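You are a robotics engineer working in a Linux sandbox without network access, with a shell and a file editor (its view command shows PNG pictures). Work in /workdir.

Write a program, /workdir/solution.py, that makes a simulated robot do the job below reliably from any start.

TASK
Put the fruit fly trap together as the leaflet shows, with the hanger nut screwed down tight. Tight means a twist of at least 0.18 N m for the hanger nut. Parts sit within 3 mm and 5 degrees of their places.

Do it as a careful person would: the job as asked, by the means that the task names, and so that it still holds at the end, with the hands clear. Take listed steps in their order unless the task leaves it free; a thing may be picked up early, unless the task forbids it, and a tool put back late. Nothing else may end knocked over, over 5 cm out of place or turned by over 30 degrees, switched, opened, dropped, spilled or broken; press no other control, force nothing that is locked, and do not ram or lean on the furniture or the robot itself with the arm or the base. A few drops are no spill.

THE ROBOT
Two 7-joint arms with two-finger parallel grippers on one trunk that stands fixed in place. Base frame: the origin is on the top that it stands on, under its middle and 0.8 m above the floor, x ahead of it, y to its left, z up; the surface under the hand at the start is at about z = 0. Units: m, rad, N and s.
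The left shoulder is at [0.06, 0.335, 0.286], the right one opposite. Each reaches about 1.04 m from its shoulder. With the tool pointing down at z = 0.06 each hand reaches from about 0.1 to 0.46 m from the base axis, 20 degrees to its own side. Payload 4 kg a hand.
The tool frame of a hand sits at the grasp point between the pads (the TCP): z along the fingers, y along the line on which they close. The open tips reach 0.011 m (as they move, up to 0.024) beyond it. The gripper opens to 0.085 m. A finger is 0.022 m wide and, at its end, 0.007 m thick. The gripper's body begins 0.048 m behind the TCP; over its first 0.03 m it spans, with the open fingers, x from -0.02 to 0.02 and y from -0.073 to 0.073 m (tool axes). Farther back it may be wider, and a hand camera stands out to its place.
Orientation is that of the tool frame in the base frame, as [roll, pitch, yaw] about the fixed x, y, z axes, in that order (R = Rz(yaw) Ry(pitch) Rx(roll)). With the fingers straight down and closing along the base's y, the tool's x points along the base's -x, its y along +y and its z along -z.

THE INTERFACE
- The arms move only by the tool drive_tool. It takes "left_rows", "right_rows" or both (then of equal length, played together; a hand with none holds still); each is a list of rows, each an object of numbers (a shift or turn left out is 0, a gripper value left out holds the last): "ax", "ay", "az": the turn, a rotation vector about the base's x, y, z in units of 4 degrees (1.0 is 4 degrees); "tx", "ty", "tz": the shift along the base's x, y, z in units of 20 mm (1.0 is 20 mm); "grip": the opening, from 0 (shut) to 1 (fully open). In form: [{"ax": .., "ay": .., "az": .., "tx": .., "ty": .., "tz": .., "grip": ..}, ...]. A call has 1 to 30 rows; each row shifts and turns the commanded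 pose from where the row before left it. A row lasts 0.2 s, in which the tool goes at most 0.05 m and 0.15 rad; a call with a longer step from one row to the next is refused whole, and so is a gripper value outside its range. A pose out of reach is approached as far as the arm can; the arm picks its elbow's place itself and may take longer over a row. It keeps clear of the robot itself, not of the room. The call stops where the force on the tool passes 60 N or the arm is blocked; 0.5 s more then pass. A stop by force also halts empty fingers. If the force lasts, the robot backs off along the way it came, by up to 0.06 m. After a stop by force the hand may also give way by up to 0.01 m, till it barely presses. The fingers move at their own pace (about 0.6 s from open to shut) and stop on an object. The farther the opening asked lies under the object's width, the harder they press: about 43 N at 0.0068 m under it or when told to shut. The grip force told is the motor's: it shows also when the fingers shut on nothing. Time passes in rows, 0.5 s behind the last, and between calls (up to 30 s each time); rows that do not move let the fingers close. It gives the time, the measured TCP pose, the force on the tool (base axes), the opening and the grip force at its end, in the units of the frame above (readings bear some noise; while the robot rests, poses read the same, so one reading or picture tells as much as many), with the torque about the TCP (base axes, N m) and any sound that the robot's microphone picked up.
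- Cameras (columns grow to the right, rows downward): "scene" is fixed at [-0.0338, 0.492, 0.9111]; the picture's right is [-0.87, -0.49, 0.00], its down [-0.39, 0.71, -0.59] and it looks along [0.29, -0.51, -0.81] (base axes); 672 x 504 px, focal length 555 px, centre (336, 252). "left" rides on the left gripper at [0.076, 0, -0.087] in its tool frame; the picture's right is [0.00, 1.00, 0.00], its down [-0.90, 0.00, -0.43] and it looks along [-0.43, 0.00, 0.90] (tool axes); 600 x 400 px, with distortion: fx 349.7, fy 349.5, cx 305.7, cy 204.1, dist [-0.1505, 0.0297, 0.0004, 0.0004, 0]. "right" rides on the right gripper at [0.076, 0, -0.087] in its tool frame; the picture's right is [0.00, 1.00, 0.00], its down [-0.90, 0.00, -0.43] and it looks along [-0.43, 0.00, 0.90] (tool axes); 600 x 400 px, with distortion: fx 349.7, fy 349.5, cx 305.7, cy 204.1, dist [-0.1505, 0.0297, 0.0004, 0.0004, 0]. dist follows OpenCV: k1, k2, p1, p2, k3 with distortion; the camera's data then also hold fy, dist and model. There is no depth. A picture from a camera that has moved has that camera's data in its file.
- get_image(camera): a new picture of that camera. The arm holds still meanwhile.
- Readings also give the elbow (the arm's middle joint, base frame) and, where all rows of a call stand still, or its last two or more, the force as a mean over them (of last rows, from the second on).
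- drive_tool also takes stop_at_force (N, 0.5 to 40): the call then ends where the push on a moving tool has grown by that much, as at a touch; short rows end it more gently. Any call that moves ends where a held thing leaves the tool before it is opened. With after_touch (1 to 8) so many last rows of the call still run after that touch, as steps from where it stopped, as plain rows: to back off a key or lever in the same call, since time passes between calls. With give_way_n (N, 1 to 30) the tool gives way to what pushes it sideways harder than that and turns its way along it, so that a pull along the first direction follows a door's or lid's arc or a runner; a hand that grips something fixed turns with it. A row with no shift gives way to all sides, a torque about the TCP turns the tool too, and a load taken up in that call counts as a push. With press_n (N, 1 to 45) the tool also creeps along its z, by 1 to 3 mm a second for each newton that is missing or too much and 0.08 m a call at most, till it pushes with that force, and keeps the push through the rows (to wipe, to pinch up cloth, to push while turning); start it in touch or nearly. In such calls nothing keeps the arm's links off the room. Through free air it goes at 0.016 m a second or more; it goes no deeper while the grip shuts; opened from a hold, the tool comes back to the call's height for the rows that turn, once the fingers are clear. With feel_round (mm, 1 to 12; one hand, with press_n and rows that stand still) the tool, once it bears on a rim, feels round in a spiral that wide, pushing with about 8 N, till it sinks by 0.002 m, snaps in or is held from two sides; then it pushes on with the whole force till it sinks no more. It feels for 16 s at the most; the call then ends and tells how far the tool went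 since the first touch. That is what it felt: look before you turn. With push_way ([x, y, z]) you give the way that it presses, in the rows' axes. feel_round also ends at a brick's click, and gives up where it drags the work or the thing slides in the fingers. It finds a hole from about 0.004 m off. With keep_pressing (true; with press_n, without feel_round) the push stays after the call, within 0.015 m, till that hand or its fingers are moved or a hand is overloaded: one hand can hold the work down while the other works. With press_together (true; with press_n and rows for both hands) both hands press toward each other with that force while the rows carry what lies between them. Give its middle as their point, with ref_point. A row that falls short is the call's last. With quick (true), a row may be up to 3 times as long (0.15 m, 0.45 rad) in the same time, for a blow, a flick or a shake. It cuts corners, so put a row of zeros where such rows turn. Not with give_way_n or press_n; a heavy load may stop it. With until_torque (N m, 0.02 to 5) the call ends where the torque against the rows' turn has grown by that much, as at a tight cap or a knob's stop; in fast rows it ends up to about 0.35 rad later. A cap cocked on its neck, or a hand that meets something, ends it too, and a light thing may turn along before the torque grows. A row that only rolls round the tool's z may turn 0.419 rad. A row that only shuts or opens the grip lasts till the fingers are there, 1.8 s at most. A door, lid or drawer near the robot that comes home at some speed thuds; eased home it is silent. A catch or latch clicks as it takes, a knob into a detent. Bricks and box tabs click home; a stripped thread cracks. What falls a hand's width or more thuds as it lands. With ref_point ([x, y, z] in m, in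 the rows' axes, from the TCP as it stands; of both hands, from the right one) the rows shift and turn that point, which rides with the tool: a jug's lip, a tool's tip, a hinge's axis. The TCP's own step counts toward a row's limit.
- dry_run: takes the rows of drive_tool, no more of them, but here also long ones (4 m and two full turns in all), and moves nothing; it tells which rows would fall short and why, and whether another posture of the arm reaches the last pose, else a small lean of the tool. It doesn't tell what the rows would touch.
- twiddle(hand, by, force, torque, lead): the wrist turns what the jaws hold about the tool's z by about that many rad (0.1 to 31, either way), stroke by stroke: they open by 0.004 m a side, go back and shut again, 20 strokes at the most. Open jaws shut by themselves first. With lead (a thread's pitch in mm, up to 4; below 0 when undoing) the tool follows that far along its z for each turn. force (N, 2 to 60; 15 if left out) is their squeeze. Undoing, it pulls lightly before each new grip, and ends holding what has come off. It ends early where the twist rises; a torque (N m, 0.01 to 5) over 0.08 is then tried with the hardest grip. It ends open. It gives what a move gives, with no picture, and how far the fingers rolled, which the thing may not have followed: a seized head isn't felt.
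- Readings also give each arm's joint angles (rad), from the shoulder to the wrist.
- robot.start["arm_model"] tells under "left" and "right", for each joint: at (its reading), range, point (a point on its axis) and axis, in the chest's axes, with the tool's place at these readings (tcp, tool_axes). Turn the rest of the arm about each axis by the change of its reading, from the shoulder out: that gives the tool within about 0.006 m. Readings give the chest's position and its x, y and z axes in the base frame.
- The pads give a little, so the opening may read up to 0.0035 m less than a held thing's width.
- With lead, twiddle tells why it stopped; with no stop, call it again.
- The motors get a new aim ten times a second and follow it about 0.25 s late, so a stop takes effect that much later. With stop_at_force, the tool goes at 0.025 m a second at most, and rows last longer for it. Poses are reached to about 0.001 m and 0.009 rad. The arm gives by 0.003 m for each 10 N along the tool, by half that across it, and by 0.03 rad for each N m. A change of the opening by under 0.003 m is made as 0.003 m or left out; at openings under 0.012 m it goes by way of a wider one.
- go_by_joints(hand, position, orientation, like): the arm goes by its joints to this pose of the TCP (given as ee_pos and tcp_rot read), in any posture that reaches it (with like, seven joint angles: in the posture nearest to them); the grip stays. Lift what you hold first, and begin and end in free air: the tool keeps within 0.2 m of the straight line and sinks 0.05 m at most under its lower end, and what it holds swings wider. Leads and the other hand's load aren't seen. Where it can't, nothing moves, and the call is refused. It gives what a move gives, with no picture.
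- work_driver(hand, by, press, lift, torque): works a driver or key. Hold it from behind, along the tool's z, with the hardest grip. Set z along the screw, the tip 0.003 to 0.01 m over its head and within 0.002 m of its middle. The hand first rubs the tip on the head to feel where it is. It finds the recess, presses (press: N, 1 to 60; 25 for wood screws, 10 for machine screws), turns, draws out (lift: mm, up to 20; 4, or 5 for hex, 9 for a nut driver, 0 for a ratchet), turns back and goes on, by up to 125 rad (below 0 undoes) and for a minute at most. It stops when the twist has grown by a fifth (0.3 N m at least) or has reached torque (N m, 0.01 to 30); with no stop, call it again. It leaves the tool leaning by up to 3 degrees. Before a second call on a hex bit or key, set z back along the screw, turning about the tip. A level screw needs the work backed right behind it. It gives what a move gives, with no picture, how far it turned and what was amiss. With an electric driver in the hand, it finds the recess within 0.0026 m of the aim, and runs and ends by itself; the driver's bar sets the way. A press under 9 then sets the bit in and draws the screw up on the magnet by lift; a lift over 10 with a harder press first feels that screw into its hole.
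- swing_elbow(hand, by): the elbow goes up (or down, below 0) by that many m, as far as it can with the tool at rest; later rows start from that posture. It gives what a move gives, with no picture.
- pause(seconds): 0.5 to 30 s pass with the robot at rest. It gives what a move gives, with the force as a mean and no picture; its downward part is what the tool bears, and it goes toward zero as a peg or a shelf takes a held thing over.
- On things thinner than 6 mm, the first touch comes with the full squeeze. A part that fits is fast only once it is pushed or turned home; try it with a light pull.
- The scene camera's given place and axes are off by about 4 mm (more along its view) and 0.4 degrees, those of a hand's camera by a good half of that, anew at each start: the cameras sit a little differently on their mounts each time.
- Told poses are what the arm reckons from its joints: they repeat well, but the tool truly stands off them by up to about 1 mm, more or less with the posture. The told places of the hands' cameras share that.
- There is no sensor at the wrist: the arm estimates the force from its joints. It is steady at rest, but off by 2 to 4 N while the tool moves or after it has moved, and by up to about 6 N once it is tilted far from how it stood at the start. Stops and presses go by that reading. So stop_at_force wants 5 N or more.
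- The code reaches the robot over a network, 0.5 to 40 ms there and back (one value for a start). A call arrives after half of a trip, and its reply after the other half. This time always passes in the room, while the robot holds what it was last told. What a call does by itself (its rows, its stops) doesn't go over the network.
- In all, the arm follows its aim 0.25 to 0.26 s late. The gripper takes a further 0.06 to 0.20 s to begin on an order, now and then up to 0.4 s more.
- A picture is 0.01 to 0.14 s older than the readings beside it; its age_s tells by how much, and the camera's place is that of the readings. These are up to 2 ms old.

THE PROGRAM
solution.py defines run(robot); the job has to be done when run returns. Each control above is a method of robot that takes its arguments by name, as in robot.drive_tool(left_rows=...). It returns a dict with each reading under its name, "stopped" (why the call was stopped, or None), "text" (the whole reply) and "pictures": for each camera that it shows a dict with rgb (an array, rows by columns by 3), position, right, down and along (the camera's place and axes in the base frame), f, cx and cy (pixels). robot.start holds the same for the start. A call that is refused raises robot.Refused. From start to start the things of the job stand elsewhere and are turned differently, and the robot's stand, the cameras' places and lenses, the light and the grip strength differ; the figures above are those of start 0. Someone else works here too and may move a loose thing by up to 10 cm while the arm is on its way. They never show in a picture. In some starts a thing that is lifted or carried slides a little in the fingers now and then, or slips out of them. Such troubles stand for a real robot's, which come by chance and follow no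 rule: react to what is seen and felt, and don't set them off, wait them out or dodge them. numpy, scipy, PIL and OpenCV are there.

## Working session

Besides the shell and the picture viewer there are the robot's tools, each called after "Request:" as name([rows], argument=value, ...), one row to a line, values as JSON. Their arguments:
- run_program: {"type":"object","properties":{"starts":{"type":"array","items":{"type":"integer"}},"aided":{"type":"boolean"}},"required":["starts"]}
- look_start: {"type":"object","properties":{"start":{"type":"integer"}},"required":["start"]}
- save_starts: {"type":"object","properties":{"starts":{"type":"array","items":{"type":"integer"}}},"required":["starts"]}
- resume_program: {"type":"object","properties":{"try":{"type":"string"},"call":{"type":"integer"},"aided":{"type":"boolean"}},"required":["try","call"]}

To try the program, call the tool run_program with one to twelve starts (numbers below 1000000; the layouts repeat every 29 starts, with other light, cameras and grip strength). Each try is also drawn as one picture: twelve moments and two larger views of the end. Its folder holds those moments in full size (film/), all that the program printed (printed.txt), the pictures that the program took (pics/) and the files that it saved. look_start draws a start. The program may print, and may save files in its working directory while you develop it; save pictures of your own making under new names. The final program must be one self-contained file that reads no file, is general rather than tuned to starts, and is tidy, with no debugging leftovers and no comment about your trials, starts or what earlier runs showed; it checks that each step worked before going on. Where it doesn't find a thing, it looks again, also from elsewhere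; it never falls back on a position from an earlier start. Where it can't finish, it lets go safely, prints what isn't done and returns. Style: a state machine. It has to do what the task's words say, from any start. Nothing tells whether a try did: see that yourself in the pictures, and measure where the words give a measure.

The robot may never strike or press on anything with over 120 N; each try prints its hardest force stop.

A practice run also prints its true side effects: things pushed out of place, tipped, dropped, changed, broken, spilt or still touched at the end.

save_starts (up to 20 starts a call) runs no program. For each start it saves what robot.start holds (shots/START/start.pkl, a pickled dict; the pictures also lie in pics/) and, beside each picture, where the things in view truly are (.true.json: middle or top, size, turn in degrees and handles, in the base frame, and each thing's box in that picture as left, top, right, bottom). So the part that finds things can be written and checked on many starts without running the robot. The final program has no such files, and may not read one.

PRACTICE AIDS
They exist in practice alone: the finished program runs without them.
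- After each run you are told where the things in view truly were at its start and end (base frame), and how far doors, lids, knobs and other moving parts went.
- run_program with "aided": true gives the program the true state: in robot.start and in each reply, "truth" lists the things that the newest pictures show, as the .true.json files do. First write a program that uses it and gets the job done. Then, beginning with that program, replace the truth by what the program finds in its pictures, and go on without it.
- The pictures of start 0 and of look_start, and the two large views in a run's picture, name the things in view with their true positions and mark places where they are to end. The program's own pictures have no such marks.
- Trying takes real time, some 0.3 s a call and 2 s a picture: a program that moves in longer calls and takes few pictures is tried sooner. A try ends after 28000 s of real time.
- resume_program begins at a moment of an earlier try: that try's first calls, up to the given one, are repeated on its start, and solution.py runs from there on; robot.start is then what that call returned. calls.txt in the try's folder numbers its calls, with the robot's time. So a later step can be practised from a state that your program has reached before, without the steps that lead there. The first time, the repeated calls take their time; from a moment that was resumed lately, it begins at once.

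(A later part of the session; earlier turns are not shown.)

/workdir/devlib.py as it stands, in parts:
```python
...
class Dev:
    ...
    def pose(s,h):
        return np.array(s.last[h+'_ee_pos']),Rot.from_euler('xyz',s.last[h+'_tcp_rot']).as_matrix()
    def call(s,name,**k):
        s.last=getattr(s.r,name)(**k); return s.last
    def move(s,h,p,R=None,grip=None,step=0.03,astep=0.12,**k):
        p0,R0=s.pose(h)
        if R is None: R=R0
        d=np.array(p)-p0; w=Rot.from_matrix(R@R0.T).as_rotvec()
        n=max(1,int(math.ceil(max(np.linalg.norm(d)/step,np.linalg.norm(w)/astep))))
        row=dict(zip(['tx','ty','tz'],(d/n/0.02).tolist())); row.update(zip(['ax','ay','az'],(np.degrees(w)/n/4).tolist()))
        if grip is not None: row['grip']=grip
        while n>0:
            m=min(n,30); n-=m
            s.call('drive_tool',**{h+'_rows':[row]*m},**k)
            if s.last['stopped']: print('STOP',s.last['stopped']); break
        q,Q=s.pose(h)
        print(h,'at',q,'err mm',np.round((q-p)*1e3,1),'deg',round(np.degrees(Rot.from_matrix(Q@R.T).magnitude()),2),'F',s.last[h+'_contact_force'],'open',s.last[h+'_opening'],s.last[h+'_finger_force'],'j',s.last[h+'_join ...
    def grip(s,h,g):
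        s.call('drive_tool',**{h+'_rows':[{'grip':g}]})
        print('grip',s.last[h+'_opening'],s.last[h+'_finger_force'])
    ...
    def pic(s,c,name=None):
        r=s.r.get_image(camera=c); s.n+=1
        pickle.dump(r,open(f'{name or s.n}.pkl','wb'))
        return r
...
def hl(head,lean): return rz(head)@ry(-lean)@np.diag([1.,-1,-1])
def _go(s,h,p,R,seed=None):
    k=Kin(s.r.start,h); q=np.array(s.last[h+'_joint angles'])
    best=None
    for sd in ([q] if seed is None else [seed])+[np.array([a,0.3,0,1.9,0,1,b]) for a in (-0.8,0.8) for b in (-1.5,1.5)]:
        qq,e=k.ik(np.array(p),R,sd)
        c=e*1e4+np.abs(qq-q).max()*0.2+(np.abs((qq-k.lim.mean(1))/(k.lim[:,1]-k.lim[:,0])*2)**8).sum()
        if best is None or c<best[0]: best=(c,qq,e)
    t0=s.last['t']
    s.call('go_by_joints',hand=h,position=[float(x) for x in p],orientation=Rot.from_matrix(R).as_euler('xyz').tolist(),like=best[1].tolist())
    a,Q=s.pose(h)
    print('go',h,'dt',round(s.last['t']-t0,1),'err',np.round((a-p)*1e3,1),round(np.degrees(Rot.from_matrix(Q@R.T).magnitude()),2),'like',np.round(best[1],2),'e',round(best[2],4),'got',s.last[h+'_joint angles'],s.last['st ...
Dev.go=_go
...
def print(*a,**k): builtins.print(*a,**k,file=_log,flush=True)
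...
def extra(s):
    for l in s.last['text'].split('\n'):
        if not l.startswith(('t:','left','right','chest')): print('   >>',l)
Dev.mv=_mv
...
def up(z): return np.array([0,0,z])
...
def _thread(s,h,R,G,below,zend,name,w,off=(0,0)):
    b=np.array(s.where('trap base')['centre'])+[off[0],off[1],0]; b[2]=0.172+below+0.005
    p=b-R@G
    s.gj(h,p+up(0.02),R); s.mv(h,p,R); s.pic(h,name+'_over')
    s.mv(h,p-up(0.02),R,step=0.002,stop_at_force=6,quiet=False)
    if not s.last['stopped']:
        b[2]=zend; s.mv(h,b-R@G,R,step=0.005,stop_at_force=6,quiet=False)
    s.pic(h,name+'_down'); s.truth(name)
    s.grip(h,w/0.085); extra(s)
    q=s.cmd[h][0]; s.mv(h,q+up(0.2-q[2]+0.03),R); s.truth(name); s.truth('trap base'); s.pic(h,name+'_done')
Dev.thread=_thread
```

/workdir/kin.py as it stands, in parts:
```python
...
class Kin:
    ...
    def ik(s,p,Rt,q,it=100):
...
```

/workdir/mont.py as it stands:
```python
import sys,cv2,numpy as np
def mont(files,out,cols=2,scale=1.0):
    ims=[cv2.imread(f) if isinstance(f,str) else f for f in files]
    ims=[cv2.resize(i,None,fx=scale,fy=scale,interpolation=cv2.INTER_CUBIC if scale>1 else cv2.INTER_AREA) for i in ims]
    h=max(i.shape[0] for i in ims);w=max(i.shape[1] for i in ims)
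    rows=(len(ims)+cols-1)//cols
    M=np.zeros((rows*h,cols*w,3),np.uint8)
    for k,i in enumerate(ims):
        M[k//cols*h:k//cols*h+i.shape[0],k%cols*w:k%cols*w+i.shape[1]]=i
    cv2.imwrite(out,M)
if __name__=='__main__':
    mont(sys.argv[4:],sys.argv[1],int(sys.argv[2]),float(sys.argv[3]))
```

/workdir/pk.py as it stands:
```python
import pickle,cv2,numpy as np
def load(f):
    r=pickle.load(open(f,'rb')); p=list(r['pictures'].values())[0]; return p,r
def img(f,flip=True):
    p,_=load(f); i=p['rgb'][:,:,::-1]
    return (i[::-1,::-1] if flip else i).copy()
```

```bash
cd /workdir; cat $(ls -d runs/*|tail -1)/log.txt | cut -c1-190
```

```text
go left dt 11.4 err [ 0.2 -0.2  0. ] 0.28 like [-0.56 -0.14 -0.23  1.9  -0.03  1.37 -1.23] e 0.0 got [-0.578, -0.133, -0.248, 1.902, -0.031, 1.372, -1.23] None
go right dt 13.5 err [-0.2  0.2  0.5] 0.17 like [-1.18 -0.54 -2.06  2.24  0.22  0.78 -1.95] e 0.0 got [-1.166, -0.557, -2.03, 2.241, 0.195, 0.782, -1.916] None
grip 0.0201 37.3
F [0.2, -1.1, 0.8]
go right dt 2.9 err [-0.  -0.  -0.6] 0.16 like [-0.97 -0.46 -2.11  2.    0.31  0.59 -1.32] e 0.0 got [-0.941, -0.483, -2.063, 2.0, 0.25, 0.581, -1.262] None
right at [0.2767 0.0532 0.1872] err mm [-0.  -0.3 -0.5] deg 0.27 F [0.5, -2.2, -0.6] open 0.0201 [-0.99, -0.567, -2.107, 2.058, 0.197, 0.457, -1.265]
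STOP stopped in row 28 (right hand): the force on the tool changed by as much as was asked; the commanded pose now lies on the row's line, as far along as the tool got
right at [0.2773 0.0533 0.062 ] err mm [ 0.6 -0.2 10.8] deg 0.16 F [-0.1, -2.4, 0.4] open 0.0201 [-1.311, -0.763, -2.55, 2.161, 1.176, 0.232, -2.396]
   >> stopped in row 28 (right hand): the force on the tool changed by as much as was asked; the commanded pose now lies on the row's line, as far along as the tool got
  truth strainer disc [0.286, 0.055, 0.043] yaw -30.0 tilt 0 [0.031, 0.055]
grip 0.0296 0.1
  truth strainer disc [0.285, 0.055, 0.043] yaw -30.0 tilt 0 [0.031, 0.055]
  truth trap base [0.285, 0.055, 0.094] yaw -90.0 tilt 0 [0.015, 0.172]
go right dt 2.5 err [-0.1 -0.5  0.6] 0.31 like [-1.68 -0.6  -2.09  2.15  0.14  0.85 -1.94] e 0.0 got [-1.686, -0.599, -2.096, 2.155, 0.143, 0.855, -1.953] None
grip 0.0411 36.1
F [0.2, -1.6, 1.3]
```

```bash
cd /workdir; python3 - <<'E'
s=open('devlib.py').read()
s=s.replace("b=np.array(s.where('trap base')['centre'])+","b=np.array((s.where('trap base',h) or s.where('trap base') or {'centre':[0.285,0.055,0]})['centre'])+")
s=s.replace("s.pic(h,name+'_down'); s.truth(name)","s.pic(h,name+'_down'); s.truth(name,h)").replace("s.truth(name); s.truth('trap base');","s.truth(name,h); s.truth('trap base',h);")
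s=s.replace("if not l.startswith(('t:','left','right','chest')): print","if not l.startswith(('t:','left','right','chest','stopped')): print").replace("print('STOP',s.last['stopped'])","print('STOP',s.last['stopped'][:90])")
s=s.replace("'like',np.round(best[1],2),'e',round(best[2],4),","")
open('devlib.py','w').write(s)
E
cat > solution.py <<'E'
import sys; sys.path.insert(0,'/workdir')
from devlib import *
def run(robot):
    d=Dev(robot); h='right'
    G=np.array([0,0,0.012])
    d.thread(h,hl(10,37),G,0.017,0.06,'holder',0.052)
    G=np.array([0,0,0.014])
    d.pick(h,[0.158,-0.268,0.017],hl(180,55),G,0.05,'ring')
    d.gj(h,[0.28,-0.1,0.25],hl(200,0))
    d.thread(h,hl(200,-35),G,0.016,0.06,'lure ring',0.04)
    G=np.array([0,0,0.012])
    d.gj(h,[0.278,-0.082,0.25],hl(0,0))
    d.gj(h,[0.30,-0.25,0.3],hl(0,0))
    h='left'
    R=hl(0,30)
    d.gj(h,np.array([0.285,0.183+0.0438,0.078])-R@G+up(0.12),hl(0,0))
    d.pic(h,'sl')
E
cat runs/008_start14/calls.txt | tail -3
```

```text
27 58.4 s drive_tool
28 58.4 s get_image
29 58.4 s get_image
```

Request:
resume_program(try="008_start14", call=28, aided=true)

```text
start 14: the program crashed; ended at 96 s after 24 calls; force stops 0; side effects: trap lure is still touched; picture: runs/009_start14/film.png
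truly, at the start (base frame, m): strainer disc middle [0.285, -0.195, 0.027], turned -90.0 degrees; lure holder middle [0.33, -0.288, 0.025], turned -90.0 degrees; lure ring middle [0.158, -0.268, 0.015], turned -90.0 degrees; trap sleeve middle [0.285, 0.183, 0.049], turned -90.0 degrees; entry plate middle [0.278, -0.082, 0.031], turned -73.0 degrees; rain shield middle [0.295, 0.318, 0.033], turned -90.0 degrees; hanger nut middle [0.267, 0.423, 0.029], turned 133.0 degrees; pouch top middle [0.519, -0.057, 0.127]; trap leaflet middle [0.483, 0.274, 0.167], turned -91.0 degrees; mycorrhizae pouch middle [0.459, -0.022, 0.054], turned -121.0 degrees; sack top middle [0.704, -0.195, 0.332]; worm castings sack middle [0.643, -0.171, 0.106], turned -125.0 degrees; measuring spoon middle [0.51, 0.106, 0.004], turned -25.0 degrees; trap leaflet stand middle [0.478, 0.275, 0.017], turned -90.0 degrees; trap base middle [0.285, 0.055, 0.094], turned -90.0 degrees; trap work board middle [0.285, 0.055, 0.008], turned -90.0 degrees
truly, at the end (base frame, m): strainer disc middle [0.286, 0.055, 0.043], turned -30.0 degrees; lure holder middle [0.286, 0.055, 0.065], turned -4.0 degrees; lure ring middle [0.283, -0.099, 0.235], turned -142.0 degrees; trap sleeve middle [0.285, 0.183, 0.049], turned -90.0 degrees; entry plate middle [0.278, -0.082, 0.031], turned -73.0 degrees; rain shield middle [0.295, 0.318, 0.033], turned -90.0 degrees; hanger nut middle [0.269, 0.425, 0.029], turned 43.0 degrees; trap base middle [0.285, 0.055, 0.094], turned -90.0 degrees; pouch top middle [0.519, -0.057, 0.127]; mycorrhizae pouch middle [0.459, -0.022, 0.054], turned -121.0 degrees; trap work board middle [0.285, 0.055, 0.008], turned -90.0 degrees; trap leaflet middle [0.483, 0.274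, 0.167], turned -91.0 degrees; grow bag rim middle [0.129, 0.636, 0.193]; trap leaflet stand middle [0.478, 0.275, 0.017], turned -90.0 degrees; blueberry plant middle [0.55, 0.621, 0.26], turned -90.0 degrees; open grow bag middle [0.129, 0.636, 0.077], turned -90.0 degrees
Traceback (most recent call last):
  File "solution.py", line 10, in run
    d.thread(h,hl(200,-35),G,0.016,0.06,'lure ring',0.04)
    ~~~~~~~~^^^^^^^^^^^^^^^^^^^^^^^^^^^^^^^^^^^^^^^^^^^^^
  File "/workdir/devlib.py", line 104, in _thread
    s.gj(h,p+up(0.02),R); s.mv(h,p,R); s.pic(h,name+'_over')
    ~~~~^^^^^^^^^^^^^^^^
  File "/workdir/devlib.py", line 88, in _gj
    s.go(h,p,R,**k); s.cmd[h]=(np.array(p),R)
    ~~~~^^^^^^^^^^^
  File "/workdir/devlib.py", line 53, in _go
    s.call('go_by_joints',hand=h,position=[float(x) for x in p],orientation=Rot.from_matrix(R).as_euler('xyz').tolist(),like=best[1].tolist())
    ~~~~~~^^^^^^^^^^^^^^^^^^^^^^^^^^^^^^^^^^^^^^^^^^^^^^^^^^^^^^^^^^^^^^^^^^^^^^^^^^^^^^^^^^^^^^^^^^^^^^^^^^^^^^^^^^^^^^^^^^^^^^^^^^^^^^^^^^^^
  File "/workdir/devlib.py", line 16, in call
    s.last=getattr(s.r,name)(**k); return s.last
           ~~~~~~~~~~~~~~~~~^^^^^
Refused: it found no way there; nothing moved
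```

```bash
cd /workdir; cat $(ls -d runs/*|tail -1)/log.txt | cut -c1-190
```

```text
go right dt 2.9 err [-0.1  0.2 -0.3] 0.03 got [-0.956, -0.487, -2.079, 2.004, 0.257, 0.567, -1.271] None
right at [0.2781 0.0536 0.1838] err mm [ 0.2 -0.1  0.2] deg 0.12 F [1.4, -2.0, -0.6] open 0.0408 [-1.007, -0.571, -2.122, 2.061, 0.206, 0.445, -1.274]
STOP stopped in row 22 (right hand): the force on the tool changed by as much as was asked; the
right at [0.2787 0.0537 0.082 ] err mm [ 0.8 -0.  12.4] deg 0.18 F [-0.1, -4.3, 0.0] open 0.0408 [-1.271, -0.721, -2.487, 2.154, 0.932, 0.237, -2.124]
  truth lure holder [0.286, 0.055, 0.065] yaw -4.0 tilt 0 [0.055, 0.075]
grip 0.0517 0.1
  truth lure holder [0.286, 0.055, 0.065] yaw -4.0 tilt 0 [0.055, 0.075]
  truth trap base [0.285, 0.055, 0.094] yaw -90.0 tilt 0 [0.015, 0.172]
go right dt 12.6 err [-0.3  0.3  0.2] 0.3 got [-0.44, 0.909, -0.913, 2.103, 0.222, 1.33, 2.414] None
grip 0.0287 36.5
F [1.8, 2.1, 2.0]
go right dt 1.8 err [0.3 0.8 0.4] 0.43 got [-0.255, 0.36, -1.368, 1.929, 0.393, 1.166, 2.231] None
```

```bash
cd /workdir; tail -3 runs/009_start14/calls.txt; cat > solution.py <<'E'
import sys; sys.path.insert(0,'/workdir')
from devlib import *
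def run(robot):
    d=Dev(robot); h='right'
    G=np.array([0,0,0.014])
    k=Kin(robot.start,h) if 'arm_model' in robot.start else None
    print(k)
    R=hl(200,-35); p=np.array([0.285,0.055,0.213])-R@G
    q=np.array(d.last[h+'_joint angles'])
    print(k.ik(p,R,q))
    p0,R0=d.pose(h); w=np.degrees(Rot.from_matrix(R@R0.T).as_rotvec())/4
    r=robot.dry_run(right_rows=[dict(zip(['tx','ty','tz','ax','ay','az'],((p-p0)/0.02).tolist()+w.tolist()))]); print(r['text'],r.keys())
    for hd in (200,220,240,260):
        R=hl(hd,-35); p=np.array([0.285,0.055,0.213])-R@G
        try:
            d.gj(h,p,R); break
        except robot.Refused as e: print(hd,e,k.ik(p,R,q))
    d.thread(h,R,G,0.016,0.06,'lure ring',0.04)
    d.gj(h,[0.30,-0.25,0.3],hl(0,0))
E
```

```text
49 93.6 s get_image
50 95.4 s go_by_joints
51 95.4 s get_image
```

Request:
resume_program(try="009_start14", call=50, aided=true)

```text
start 14: the program ran to its end; ended at 110 s after 16 calls; force stops 0; side effects: none; picture: runs/010_start14/film.png
truly, at the start (base frame, m): strainer disc middle [0.285, -0.195, 0.027], turned -90.0 degrees; lure holder middle [0.33, -0.288, 0.025], turned -90.0 degrees; lure ring middle [0.158, -0.268, 0.015], turned -90.0 degrees; trap sleeve middle [0.285, 0.183, 0.049], turned -90.0 degrees; entry plate middle [0.278, -0.082, 0.031], turned -73.0 degrees; rain shield middle [0.295, 0.318, 0.033], turned -90.0 degrees; hanger nut middle [0.267, 0.423, 0.029], turned 133.0 degrees; pouch top middle [0.519, -0.057, 0.127]; trap leaflet middle [0.483, 0.274, 0.167], turned -91.0 degrees; mycorrhizae pouch middle [0.459, -0.022, 0.054], turned -121.0 degrees; sack top middle [0.704, -0.195, 0.332]; worm castings sack middle [0.643, -0.171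, 0.106], turned -125.0 degrees; measuring spoon middle [0.51, 0.106, 0.004], turned -25.0 degrees; trap leaflet stand middle [0.478, 0.275, 0.017], turned -90.0 degrees; trap base middle [0.285, 0.055, 0.094], turned -90.0 degrees; trap work board middle [0.285, 0.055, 0.008], turned -90.0 degrees
truly, at the end (base frame, m): strainer disc middle [0.285, 0.055, 0.043], turned -30.0 degrees; lure holder middle [0.285, 0.054, 0.065], turned 21.0 degrees; lure ring middle [0.271, 0.088, 0.061], turned 83.0 degrees; trap sleeve middle [0.285, 0.183, 0.049], turned -90.0 degrees; entry plate middle [0.278, -0.082, 0.031], turned -73.0 degrees; rain shield middle [0.295, 0.318, 0.033], turned -90.0 degrees; hanger nut middle [0.269, 0.425, 0.029], turned 43.0 degrees; trap leaflet middle [0.483, 0.274, 0.167], turned -91.0 degrees; grow bag rim middle [0.129, 0.636, 0.193]; potting scoop middle [0.335, -0.42, 0.021], turned -28.0 degrees; dry leaf middle [0.296, 0.483, 0.001], turned -10.0 degrees; pouch top middle [0.519, -0.057, 0.127]; trap leaflet stand middle [0.478, 0.275, 0.017], turned -90.0 degrees; mycorrhizae pouch middle [0.459, -0.022, 0.054], turned -121.0 degrees; blueberry plant middle [0.55, 0.621, 0.26], turned -90.0 degrees; open grow bag middle [0.129, 0.636, 0.077], turned -90.0 degrees
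```

```bash
cd /workdir; cat $(ls -d runs/*|tail -1)/log.txt | cut -c1-390
```

```text
<kin.Kin object at 0x7f525e5741a0>
(array([ 1.06193634,  0.26626312, -0.42335584,  2.08461313,  1.00753799,
        0.79315075,  1.30264379]), np.float64(1.9936780606247526e-16))
every row is in reach dict_keys(['stopped', 'text', 'every row is in reach', 'truth', 'pictures'])
200 it found no way there; nothing moved (array([ 1.06193634,  0.26626312, -0.42335584,  2.08461313,  1.00753799,
        0.79315075,  1.30264379]), np.float64(1.9936780606247526e-16))
go right dt 3.7 err [ 0.1  0.4 -0.1] 0.33 got [0.66, 0.199, -0.689, 2.203, 1.105, 0.518, 1.609] None
go right dt 1.0 err [ 0.3  0.1 -0.2] 0.33 got [0.71, 0.19, -0.628, 2.204, 1.086, 0.501, 1.627] None
STOP stopped in row 6 (right hand): the force on the tool changed by as much as was asked; the 
right at [0.2791 0.0504 0.199 ] err mm [ 0.3  0.6 14.5] deg 0.17 F [1.4, -2.4, 0.3] open 0.0287 [0.785, 0.248, -0.569, 2.255, 1.309, 0.487, 1.388]
  truth lure ring [0.287, 0.057, 0.188] yaw -125.0 tilt 180 [0.172, 0.204]
grip 0.0399 0.1
   >> heard: thud
  truth lure ring [0.271, 0.088, 0.061] yaw 83.0 tilt 76 [0.037, 0.086]
  truth trap base [0.285, 0.055, 0.094] yaw -90.0 tilt 0 [0.015, 0.172]
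go right dt 5.9 err [-0.1 -0.5 -0.5] 0.2 got [-0.651, -0.15, -0.819, 1.97, -0.112, 1.272, -0.129] None
```

```bash
cd /workdir; python3 - <<'E'
from pk import *
from mont import mont
ims=[img('runs/009_start14/ring_pre.pkl'),img('runs/009_start14/ring_held.pkl'),img('runs/010_start14/lure ring_over.pkl'),img('runs/009_start14/holder_over.pkl'),img('runs/009_start14/holder_down.pkl'),img('runs/008_start14/strainer_done.pkl')]
ims=[i[20:260,130:470] for i in ims[:2]]+[ims[2][20:260,130:470]]+[i[20:260,130:470] for i in ims[3:]]
mont(ims,'v/a.png',3,1.6)
a=img('runs/006_start14/pre.pkl')[30:130,0:100]
b=img('runs/009_start14/ring_held.pkl')[70:190,230:350]
mont([a,b],'v/b.png',2,4)
E
```

```text
(no output)
```

View /workdir/v/a.png

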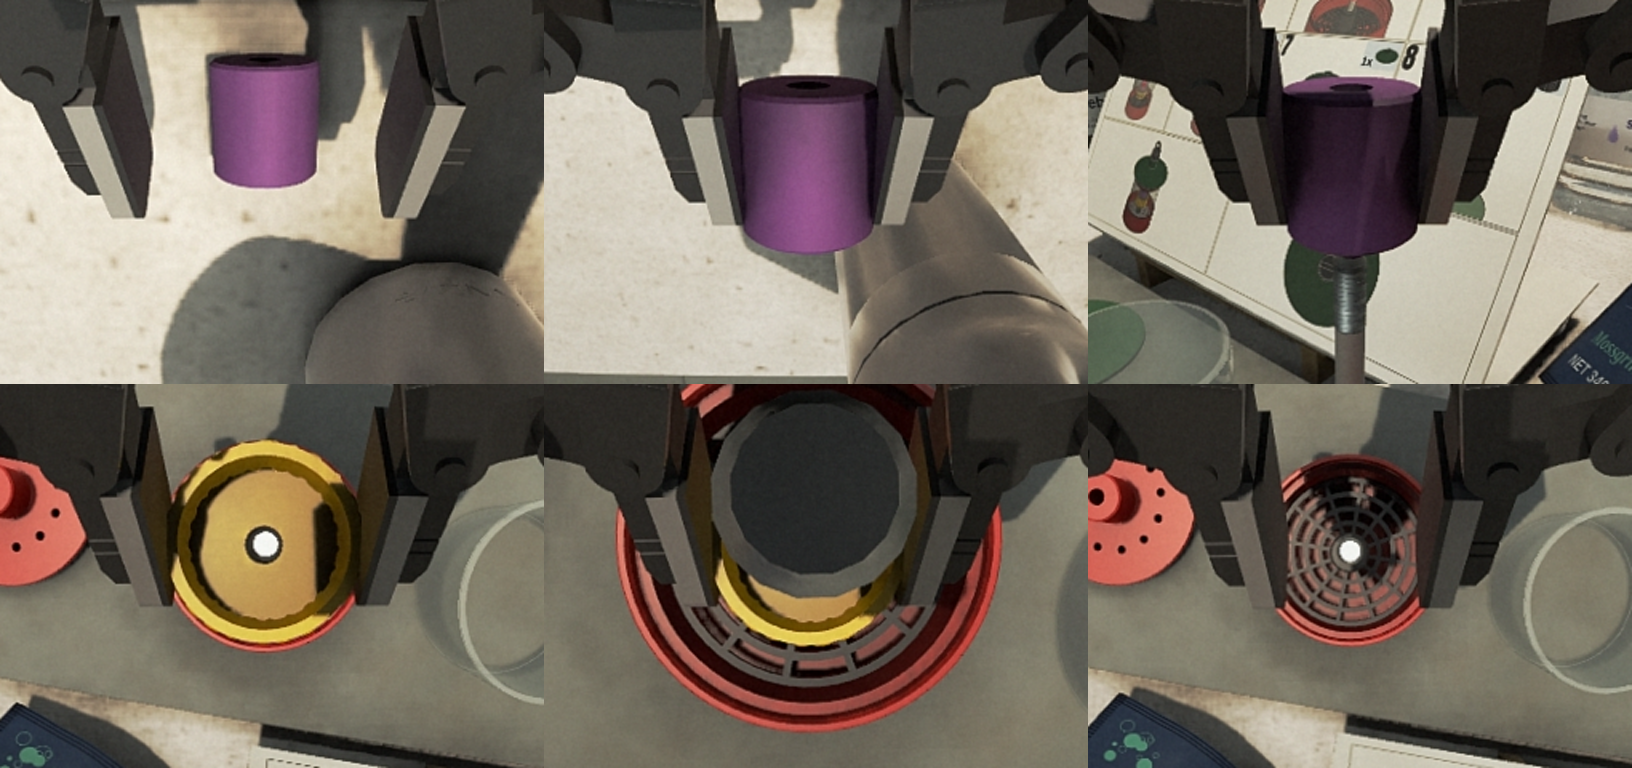

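```bash
cd /workdir; cat >> devlib.py <<'E'
def _held(s,h,name):
    t=s.where(name,h); p,R=s.pose(h); G=R.T@(np.array(t['centre'])-p); print('held',name,np.round(G,4),t['tilt']); return G
Dev.held=_held
E
cat > solution.py <<'E'
import sys; sys.path.insert(0,'/workdir')
from devlib import *
def run(robot):
    d=Dev(robot); h='right'
    G=d.held(h,'lure ring')
    d.thread(h,hl(220,-35),G,0.016,0.06,'lure ring',0.04)
    d.gj(h,[0.30,-0.25,0.3],hl(0,0))
    h='left'; G=np.array([0,0,0.014])
    R=hl(60,37); y=R[:,1]
    d.pick(h,np.array([0.285,0.183,0.080])+y*0.0438,R,G,0.025,'sleeve')
    G=d.held(h,'trap sleeve')
    R=hl(0,37); b=np.array([0.285,0.055,0.172+0.034+0.02])
    d.gj(h,b-R@G,R); d.pic(h,'sleeve_over')
    d.mv(h,b-R@G-up(0.125),R,step=0.01,stop_at_force=6); d.pic(h,'sleeve_near'); d.truth('sleeve',h)
    d.mv(h,b-R@G-up(0.16),R,step=0.002,stop_at_force=6); d.pic(h,'sleeve_down'); d.truth('sleeve',h)
    d.grip(h,0.2); d.mv(h,d.cmd[h][0]+up(0.12)); d.truth('trap',h); d.pic(h,'sleeve_done')
    d.gj(h,[0.30,0.35,0.3],hl(0,0))
    h='right'; G=np.array([0,0,0.014])
    d.pick(h,[0.278,-0.082,0.044],hl(60,37),G,0.045,'plate')
    d.thread(h,hl(10,37),G,0.029,0.12,'plate',0.04)
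    d.gj(h,[0.30,-0.25,0.3],hl(0,0))
    h='left'
    d.pick(h,[0.295,0.318,0.050],hl(75,37),G,0.045,'shield')
    d.thread(h,hl(0,37),G,0.035,0.14,'shield',0.04)
    d.gj(h,[0.28,0.40,0.2],hl(0,0)); d.truth('nut',h); d.pic(h,'nut')
E
```

```text
(no output)
```

Request:
resume_program(try="009_start14", call=50, aided=true)

```text
start 14: the program crashed; ended at 144 s after 37 calls; force stops 0; side effects: none; picture: runs/011_start14/film.png
truly, at the start (base frame, m): strainer disc middle [0.285, -0.195, 0.027], turned -90.0 degrees; lure holder middle [0.33, -0.288, 0.025], turned -90.0 degrees; lure ring middle [0.158, -0.268, 0.015], turned -90.0 degrees; trap sleeve middle [0.285, 0.183, 0.049], turned -90.0 degrees; entry plate middle [0.278, -0.082, 0.031], turned -73.0 degrees; rain shield middle [0.295, 0.318, 0.033], turned -90.0 degrees; hanger nut middle [0.267, 0.423, 0.029], turned 133.0 degrees; pouch top middle [0.519, -0.057, 0.127]; trap leaflet middle [0.483, 0.274, 0.167], turned -91.0 degrees; mycorrhizae pouch middle [0.459, -0.022, 0.054], turned -121.0 degrees; sack top middle [0.704, -0.195, 0.332]; worm castings sack middle [0.643, -0.171, 0.106], turned -125.0 degrees; measuring spoon middle [0.51, 0.106, 0.004], turned -25.0 degrees; trap leaflet stand middle [0.478, 0.275, 0.017], turned -90.0 degrees; trap base middle [0.285, 0.055, 0.094], turned -90.0 degrees; trap work board middle [0.285, 0.055, 0.008], turned -90.0 degrees
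truly, at the end (base frame, m): strainer disc middle [0.285, 0.055, 0.043], turned -30.0 degrees; lure holder middle [0.285, 0.055, 0.065], turned 0.0 degrees; lure ring middle [0.285, 0.055, 0.074], turned -124.0 degrees; trap sleeve middle [0.284, 0.055, 0.082], turned -148.0 degrees; entry plate middle [0.278, -0.082, 0.031], turned -73.0 degrees; rain shield middle [0.295, 0.318, 0.033], turned -90.0 degrees; hanger nut middle [0.269, 0.425, 0.029], turned 43.0 degrees; trap leaflet middle [0.483, 0.274, 0.167], turned -91.0 degrees; potting scoop middle [0.335, -0.42, 0.021], turned -28.0 degrees; trap leaflet stand middle [0.478, 0.275, 0.017], turned -90.0 degrees; pouch top middle [0.519, -0.057, 0.127]; grow bag rim middle [0.129, 0.636, 0.193]; mycorrhizae pouch middle [0.459, -0.022, 0.054], turned -121.0 degrees; trap base middle [0.285, 0.055, 0.094], turned -90.0 degrees; blueberry plant middle [0.55, 0.621, 0.26], turned -90.0 degrees; open grow bag middle [0.129, 0.636, 0.077], turned -90.0 degrees
Traceback (most recent call last):
  File "solution.py", line 19, in run
    d.pick(h,[0.278,-0.082,0.044],hl(60,37),G,0.045,'plate')
    ~~~~~~^^^^^^^^^^^^^^^^^^^^^^^^^^^^^^^^^^^^^^^^^^^^^^^^^^
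  File "/workdir/devlib.py", line 97, in _pick
    s.gj(h,p+up(0.12),R); s.mv(h,p+up(0.04),R,grip=w/0.085); s.pic(h,name+'_pre')
    ~~~~^^^^^^^^^^^^^^^^
  File "/workdir/devlib.py", line 88, in _gj
    s.go(h,p,R,**k); s.cmd[h]=(np.array(p),R)
    ~~~~^^^^^^^^^^^
  File "/workdir/devlib.py", line 53, in _go
    s.call('go_by_joints',hand=h,position=[float(x) for x in p],orientation=Rot.from_matrix(R).as_euler('xyz').tolist(),like=best[1].tolist())
    ~~~~~~^^^^^^^^^^^^^^^^^^^^^^^^^^^^^^^^^^^^^^^^^^^^^^^^^^^^^^^^^^^^^^^^^^^^^^^^^^^^^^^^^^^^^^^^^^^^^^^^^^^^^^^^^^^^^^^^^^^^^^^^^^^^^^^^^^^^
  File "/workdir/devlib.py", line 16, in call
    s.last=getattr(s.r,name)(**k); return s.last
           ~~~~~~~~~~~~~~~~~^^^^^
Refused: it found no way there; nothing moved
```

```bash
cd /workdir; cat $(ls -d runs/*|tail -1)/log.txt | grep -v '^go\|leaflet\|board' | cut -c1-150
```

```text
held lure ring [-0.002  -0.0003  0.0151] 145
right at [0.2769 0.0486 0.1836] err mm [-0.  -0.  -0.6] deg 0.28 F [0.6, -2.2, -0.6] open 0.0287 [0.763, 0.293, -0.607, 2.283, 1.44, 0.499, 1.248]
STOP stopped in row 19 (right hand): the force on the tool changed by as much as was asked; the
right at [0.2768 0.0486 0.1002] err mm [-0.1 -0.  29. ] deg 0.28 F [0.3, -2.2, 1.9] open 0.0287 [0.819, 0.574, -0.6, 2.381, 2.0, 0.684, 0.67]
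  truth lure ring [0.285, 0.056, 0.089] yaw -125.0 tilt 180 [0.073, 0.105]
grip 0.0399 0.2
  truth lure ring [0.285, 0.055, 0.074] yaw -124.0 tilt 180 [0.058, 0.09]
  truth trap base [0.285, 0.055, 0.094] yaw -90.0 tilt 0 [0.015, 0.172]
grip 0.0053 34.3
F [0.9, 0.4, -1.9]
held trap sleeve [-0.0177 -0.0435  0.0372] 2
  truth trap sleeve [0.287, 0.056, 0.1] yaw -151.0 tilt 4 [0.062, 0.138]
STOP stopped in row 11 (left hand): the force on the tool changed by as much as was asked; the 
left at [0.2766 0.011  0.1256] err mm [-0.2 -0.5 19.3] deg 0.21 F [-0.1, 1.1, -1.7] open 0.0048 [-1.03, -0.679, -2.145, 2.224, 0.206, 0.316, -1.484]
  truth trap sleeve [0.288, 0.055, 0.085] yaw -152.0 tilt 6 [0.045, 0.124]
grip 0.0168 0.0
  truth trap sleeve [0.284, 0.055, 0.082] yaw -148.0 tilt 9 [0.04, 0.123]
  truth trap base [0.285, 0.055, 0.094] yaw -90.0 tilt 0 [0.015, 0.172]
```

```bash
cd /workdir; python3 - <<'E'
from pk import *
from mont import mont
D='runs/011_start14/sleeve_'
ims=[img(D+n+'.pkl') for n in ('pre','held','over','near','down','done')]
mont(ims,'v/a.png',3,1.0)
E
grep -n . runs/011_start14/calls.txt | sed -n '64,90p' | tr '\n' ';'
```

```text
64:64 108.6 s get_image;65:65 114.3 s go_by_joints;66:66 119.8 s go_by_joints;67:67 121.5 s drive_tool;68:68 121.5 s get_image;69:69 123.8 s drive_tool;70:70 124.9 s drive_tool;71:71 126.8 s drive_tool;72:72 126.8 s get_image;73:73 126.8 s get_image;74:74 129.2 s go_by_joints;75:75 129.2 s get_image;76:76 134.7 s drive_tool;77:77 134.7 s get_image;78:78 134.7 s get_image;79:79 137.4 s drive_tool;80:80 137.4 s get_image;81:81 137.4 s get_image;82:82 138.5 s drive_tool;83:83 139.8 s drive_tool;84:84 139.9 s get_image;85:85 139.9 s get_image;86:86 143.9 s go_by_joints;
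```

View /workdir/v/a.png

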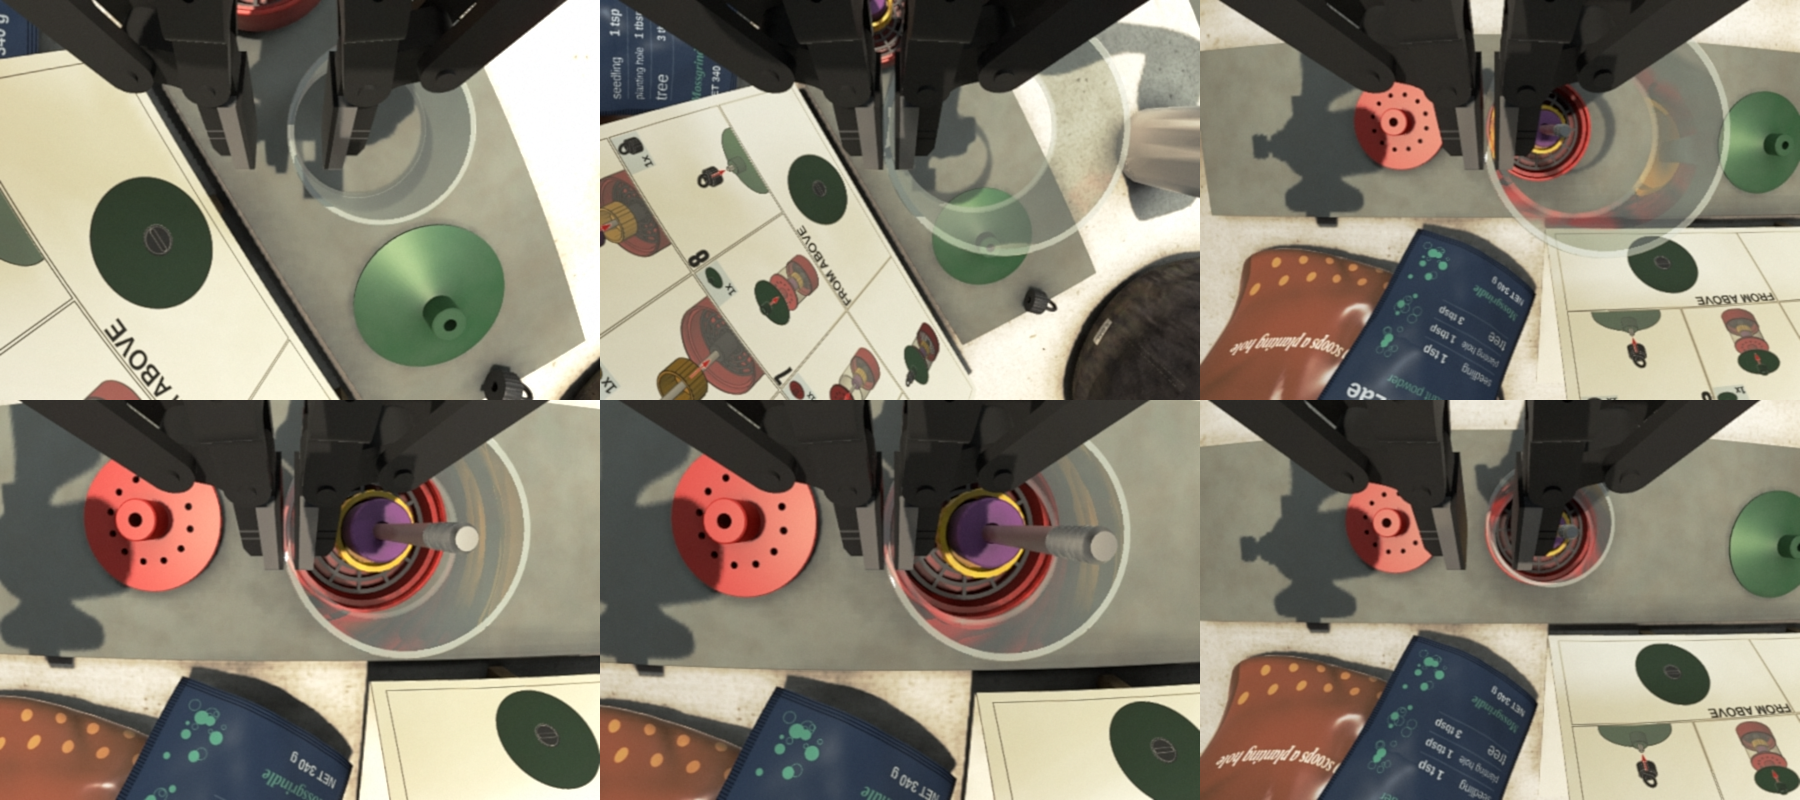

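```bash
cd /workdir; cat > solution.py <<'E'
import sys; sys.path.insert(0,'/workdir')
from devlib import *
def run(robot):
    d=Dev(robot); h='left'
    c=np.array([0.285,0.183,0.083])
    for mode,lean,depth in (('pinch',0,0.012),('pinch',18,0.008),('pinch',18,0.02),('spread',0,0.012)):
        print('=====',mode,lean,depth)
        R=hl(60,lean); t=d.where('trap sleeve') ; c[:2]=t['centre'][:2] if t else c[:2]
        if mode=='pinch': p=c+R[:,1]*0.0438-up(depth)-R@[0,0,0.0244]; w=0.02;g=0
        else: p=c-up(depth)-R@[0,0,0.017]; w=0.05; g=1
        d.gj(h,p+up(0.05),R); d.grip(h,w/0.085); d.mv(h,p,R,step=0.005,stop_at_force=6); d.grip(h,g)
        d.mv(h,p+up(0.06)); d.held(h,'trap sleeve'); d.pic(h,f'{mode}{lean}_{depth}')
        for i in range(2):
            d.call('pause',seconds=10); d.held(h,'trap sleeve'); print(d.last['left_opening'])
        d.mv(h,p+up(0.001),step=0.005,stop_at_force=6); d.grip(h,w/0.085); d.mv(h,p+up(0.05))
E
```

```text
(no output)
```

Request:
resume_program(try="011_start14", call=65, aided=true)

```text
start 14: the program ran to its end; ended at 250 s after 60 calls; force stops 0; side effects: none; picture: runs/012_start14/film.png
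truly, at the start (base frame, m): strainer disc middle [0.285, -0.195, 0.027], turned -90.0 degrees; lure holder middle [0.33, -0.288, 0.025], turned -90.0 degrees; lure ring middle [0.158, -0.268, 0.015], turned -90.0 degrees; trap sleeve middle [0.285, 0.183, 0.049], turned -90.0 degrees; entry plate middle [0.278, -0.082, 0.031], turned -73.0 degrees; rain shield middle [0.295, 0.318, 0.033], turned -90.0 degrees; hanger nut middle [0.267, 0.423, 0.029], turned 133.0 degrees; pouch top middle [0.519, -0.057, 0.127]; trap leaflet middle [0.483, 0.274, 0.167], turned -91.0 degrees; mycorrhizae pouch middle [0.459, -0.022, 0.054], turned -121.0 degrees; sack top middle [0.704, -0.195, 0.332]; worm castings sack middle [0.643, -0.171, 0.106], turned -125.0 degrees; measuring spoon middle [0.51, 0.106, 0.004], turned -25.0 degrees; trap leaflet stand middle [0.478, 0.275, 0.017], turned -90.0 degrees; trap base middle [0.285, 0.055, 0.094], turned -90.0 degrees; trap work board middle [0.285, 0.055, 0.008], turned -90.0 degrees
truly, at the end (base frame, m): strainer disc middle [0.285, 0.055, 0.043], turned -30.0 degrees; lure holder middle [0.285, 0.055, 0.065], turned 0.0 degrees; lure ring middle [0.285, 0.055, 0.074], turned -124.0 degrees; trap sleeve middle [0.27, 0.172, 0.049], turned -83.0 degrees; entry plate middle [0.278, -0.082, 0.031], turned -73.0 degrees; rain shield middle [0.295, 0.318, 0.033], turned -90.0 degrees; hanger nut middle [0.269, 0.425, 0.029], turned 43.0 degrees; trap base middle [0.285, 0.055, 0.093], turned -90.0 degrees; trap work board middle [0.285, 0.055, 0.008], turned -90.0 degrees; trap leaflet middle [0.483, 0.274, 0.167], turned -91.0 degrees; trap leaflet stand middle [0.478, 0.275, 0.017], turned -90.0 degrees; mycorrhizae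 pouch middle [0.459, -0.022, 0.054], turned -121.0 degrees; potting scoop middle [0.335, -0.42, 0.021], turned -28.0 degrees; pouch top middle [0.519, -0.057, 0.127]; sack top middle [0.704, -0.195, 0.332]; worm castings sack middle [0.643, -0.171, 0.106], turned -125.0 degrees
```

```bash
cd /workdir; cat $(ls -d runs/*|tail -1)/log.txt | grep -v '^go\|leaflet\|board' | cut -c1-150
```

```text
===== pinch 0 0.012
grip 0.0201 0.0
grip 0.0041 33.1
held trap sleeve [-0.0002 -0.0428  0.0475] 1
held trap sleeve [-0.0008 -0.0436  0.0468] 1
0.0041
held trap sleeve [-0.0008 -0.0436  0.0468] 1
0.0041
grip 0.0201 0.0
left at [0.3227 0.1612 0.1469] err mm [-0.2  0.1  1.5] deg 0.22 F [0.1, 0.7, -1.4] open 0.0201 [0.393, 0.262, -0.208, 2.168, 0.08, 0.716, -1.7]
===== pinch 18 0.008
grip 0.0201 0.1
grip 0.0044 33.8
held trap sleeve [-0.0101 -0.0442  0.0477] 2
held trap sleeve [-0.0103 -0.0443  0.0474] 2
0.0044
held trap sleeve [-0.0103 -0.0443  0.0474] 2
0.0044
grip 0.0201 0.0
===== pinch 18 0.02
grip 0.0201 0.1
grip 0.0048 33.6
held trap sleeve [-0.0074 -0.0432  0.0361] 1
held trap sleeve [-0.0072 -0.0432  0.0358] 1
0.0048
held trap sleeve [-0.0072 -0.0432  0.0358] 1
0.0048
grip 0.0201 0.0
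===== spread 0 0.012
grip 0.05 0.0
grip 0.0872 0.3
held trap sleeve [-0.0121  0.0001  0.0992] 0
held trap sleeve [-0.0121  0.0002  0.0993] 0
0.0848
held trap sleeve [-0.0121  0.0002  0.0993] 0
0.0848
STOP stopped in row 12 (left hand): the force on the tool changed by as much as was asked; the 
left at [0.2772 0.1808 0.0941] err mm [ 0.2 -0.2  5.1] deg 0.19 F [1.0, 0.7, 0.1] open 0.0852 [0.719, 0.307, 0.148, 2.389, -0.099, 0.454, -1.532]
grip 0.052 6.9
```

```bash
cd /workdir
cat > solution.py <<'E'
import sys; sys.path.insert(0,'/workdir')
from devlib import *
def run(robot):
    d=Dev(robot); h='left'
    c=np.array([0.285,0.183,0.083]); lean=22
    R=hl(60,lean); p=c+R[:,1]*0.0438-up(0.018)-R@[0,0,0.0244]
    d.gj(h,p+up(0.05),R); d.grip(h,0.02/0.085); d.mv(h,p,R,step=0.005,stop_at_force=6); d.grip(h,0)
    d.mv(h,p+up(0.19)); G=d.held(h,'trap sleeve')
    R=hl(0,lean); b=np.array([0.285,0.055,0.172+0.034+0.02])
    d.gj(h,b-R@G,R); d.pic(h,'sleeve_over'); G=d.held(h,'trap sleeve')
    d.mv(h,b-R@G-up(0.125),R,step=0.01,stop_at_force=6); d.pic(h,'sleeve_near'); d.truth('sleeve',h)
    d.mv(h,b-R@G-up(0.16),R,step=0.002,stop_at_force=6); d.pic(h,'sleeve_down'); d.truth('sleeve',h)
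    d.grip(h,0.2); d.mv(h,d.cmd[h][0]+up(0.12)); d.truth('trap',h); d.pic(h,'sleeve_done')
    d.gj(h,[0.30,0.35,0.3],hl(0,0))
    h='right'; G=np.array([0,0,0.014])
    d.pick(h,[0.278,-0.082,0.044],hl(-10,37),G,0.045,'plate'); G=d.held(h,'entry plate')
    d.thread(h,hl(10,37),G,0.016,0.11,'plate',0.04)
    d.gj(h,[0.30,-0.25,0.3],hl(0,0))
    h='left'; G=np.array([0,0,0.014])
    d.pick(h,[0.295,0.318,0.050],hl(95,37),G,0.045,'shield'); G=d.held(h,'rain shield')
    d.thread(h,hl(0,37),G,0.018,0.12,'shield',0.04)
    d.gj(h,[0.28,0.40,0.2],hl(0,0)); d.truth('nut',h); d.pic(h,'nut')
E
```

```text
(no output)
```

Request:
resume_program(try="011_start14", call=65, aided=true)

```text
start 14: the program ran to its end; ended at 206 s after 66 calls; force stops 0; side effects: none; picture: runs/013_start14/film.png
truly, at the start (base frame, m): strainer disc middle [0.285, -0.195, 0.027], turned -90.0 degrees; lure holder middle [0.33, -0.288, 0.025], turned -90.0 degrees; lure ring middle [0.158, -0.268, 0.015], turned -90.0 degrees; trap sleeve middle [0.285, 0.183, 0.049], turned -90.0 degrees; entry plate middle [0.278, -0.082, 0.031], turned -73.0 degrees; rain shield middle [0.295, 0.318, 0.033], turned -90.0 degrees; hanger nut middle [0.267, 0.423, 0.029], turned 133.0 degrees; pouch top middle [0.519, -0.057, 0.127]; trap leaflet middle [0.483, 0.274, 0.167], turned -91.0 degrees; mycorrhizae pouch middle [0.459, -0.022, 0.054], turned -121.0 degrees; sack top middle [0.704, -0.195, 0.332]; worm castings sack middle [0.643, -0.171, 0.106], turned -125.0 degrees; measuring spoon middle [0.51, 0.106, 0.004], turned -25.0 degrees; trap leaflet stand middle [0.478, 0.275, 0.017], turned -90.0 degrees; trap base middle [0.285, 0.055, 0.094], turned -90.0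 degrees; trap work board middle [0.285, 0.055, 0.008], turned -90.0 degrees
truly, at the end (base frame, m): strainer disc middle [0.285, 0.055, 0.043], turned -30.0 degrees; lure holder middle [0.285, 0.055, 0.065], turned 0.0 degrees; lure ring middle [0.285, 0.055, 0.074], turned -124.0 degrees; trap sleeve middle [0.285, 0.055, 0.079], turned -144.0 degrees; entry plate middle [0.285, 0.055, 0.123], turned -55.0 degrees; rain shield middle [0.284, 0.055, 0.143], turned 172.0 degrees; hanger nut middle [0.269, 0.425, 0.029], turned 43.0 degrees; dry leaf middle [0.296, 0.483, 0.001], turned -10.0 degrees; trap leaflet middle [0.483, 0.274, 0.167], turned -91.0 degrees; grow bag rim middle [0.129, 0.636, 0.193]; trap leaflet stand middle [0.478, 0.275, 0.017], turned -90.0 degrees; open grow bag middle [0.129, 0.636, 0.077], turned -90.0 degrees; potting scoop middle [0.335, -0.42, 0.021], turned -28.0 degrees; pouch top middle [0.519, -0.057, 0.127]; blueberry plant middle [0.55, 0.621, 0.26], turned -90.0 degrees; black nursery pot middle [0.533, 0.633, 0.093], turned -38.0 degrees
```

```bash
cd /workdir; cat $(ls -d runs/*|tail -1)/log.txt | grep -v '^go\|leaflet\|board' | cut -c1-130
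```

```text
grip 0.0196 0.0
grip 0.0048 34.0
held trap sleeve [-0.0099 -0.0422  0.0361] 1
held trap sleeve [-0.0097 -0.0422  0.0365] 1
  truth trap sleeve [0.284, 0.056, 0.101] yaw -144.0 tilt 1 [0.066, 0.136]
STOP stopped in row 14 (left hand): the force on the tool changed by as much as was asked; the 
left at [0.2799 0.0122 0.1172] err mm [-0.4 -0.6 13.7] deg 0.21 F [-0.6, 0.8, -0.6] open 0.0048 [1.264, 0.412, 0.017, 2.175, 0.731
  truth trap sleeve [0.284, 0.055, 0.08] yaw -144.0 tilt 1 [0.045, 0.115]
grip 0.0168 0.1
left at [0.2808 0.0136 0.2379] err mm [0.9 1.4 0.7] deg 0.11 F [0.5, 1.5, -2.4] open 0.0168 [1.168, 0.176, -0.091, 1.988, 0.487, 0
  truth trap sleeve [0.285, 0.056, 0.079] yaw -144.0 tilt 0 [0.045, 0.113]
  truth trap base [0.285, 0.055, 0.094] yaw -90.0 tilt 0 [0.015, 0.172]
grip 0.0245 36.4
F [-0.7, -2.8, -0.5]
held entry plate [-0.0075  0.0002  0.025 ] 0
right at [0.2757 0.054  0.1975] err mm [-0.4  0.3  0. ] deg 0.4 F [1.0, -3.0, -1.3] open 0.0245 [-0.97, -0.55, -2.093, 2.044, 0.21
STOP stopped in row 12 (right hand): the force on the tool changed by as much as was asked; the
right at [0.276  0.0537 0.1476] err mm [-0.1  0.  13.1] deg 0.49 F [-0.6, -3.0, 0.6] open 0.0245 [-1.033, -0.661, -2.155, 2.103, 0
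  truth entry plate [0.285, 0.055, 0.123] yaw -55.0 tilt 0 [0.107, 0.139]
grip 0.0405 0.0
  truth entry plate [0.285, 0.055, 0.123] yaw -55.0 tilt 0 [0.107, 0.139]
  truth trap base [0.285, 0.055, 0.094] yaw -90.0 tilt 0 [0.015, 0.172]
grip 0.024 36.7
F [0.3, 0.4, 0.4]
held rain shield [-0.0107  0.0004  0.0281] 0
left at [0.2766 0.0555 0.204 ] err mm [-0.1  0.1  0.1] deg 0.32 F [0.1, 1.0, -2.4] open 0.0236 [1.595, 0.192, 0.162, 2.285, 0.913,
STOP stopped in row 8 (left hand): the force on the tool changed by as much as was asked; the c
left at [0.2773 0.0551 0.1714] err mm [ 0.6 -0.3 22.5] deg 0.25 F [0.3, 1.7, -0.8] open 0.0236 [1.599, 0.281, 0.176, 2.334, 1.016,
  truth rain shield [0.284, 0.055, 0.143] yaw 172.0 tilt 0 [0.125, 0.161]
grip 0.0405 0.0
  truth rain shield [0.284, 0.055, 0.143] yaw 172.0 tilt 0 [0.125, 0.161]
  truth trap base [0.285, 0.055, 0.094] yaw -90.0 tilt 0 [0.015, 0.172]
  truth hanger nut [0.269, 0.425, 0.029] yaw 43.0 tilt 90 [0.012, 0.045]
```

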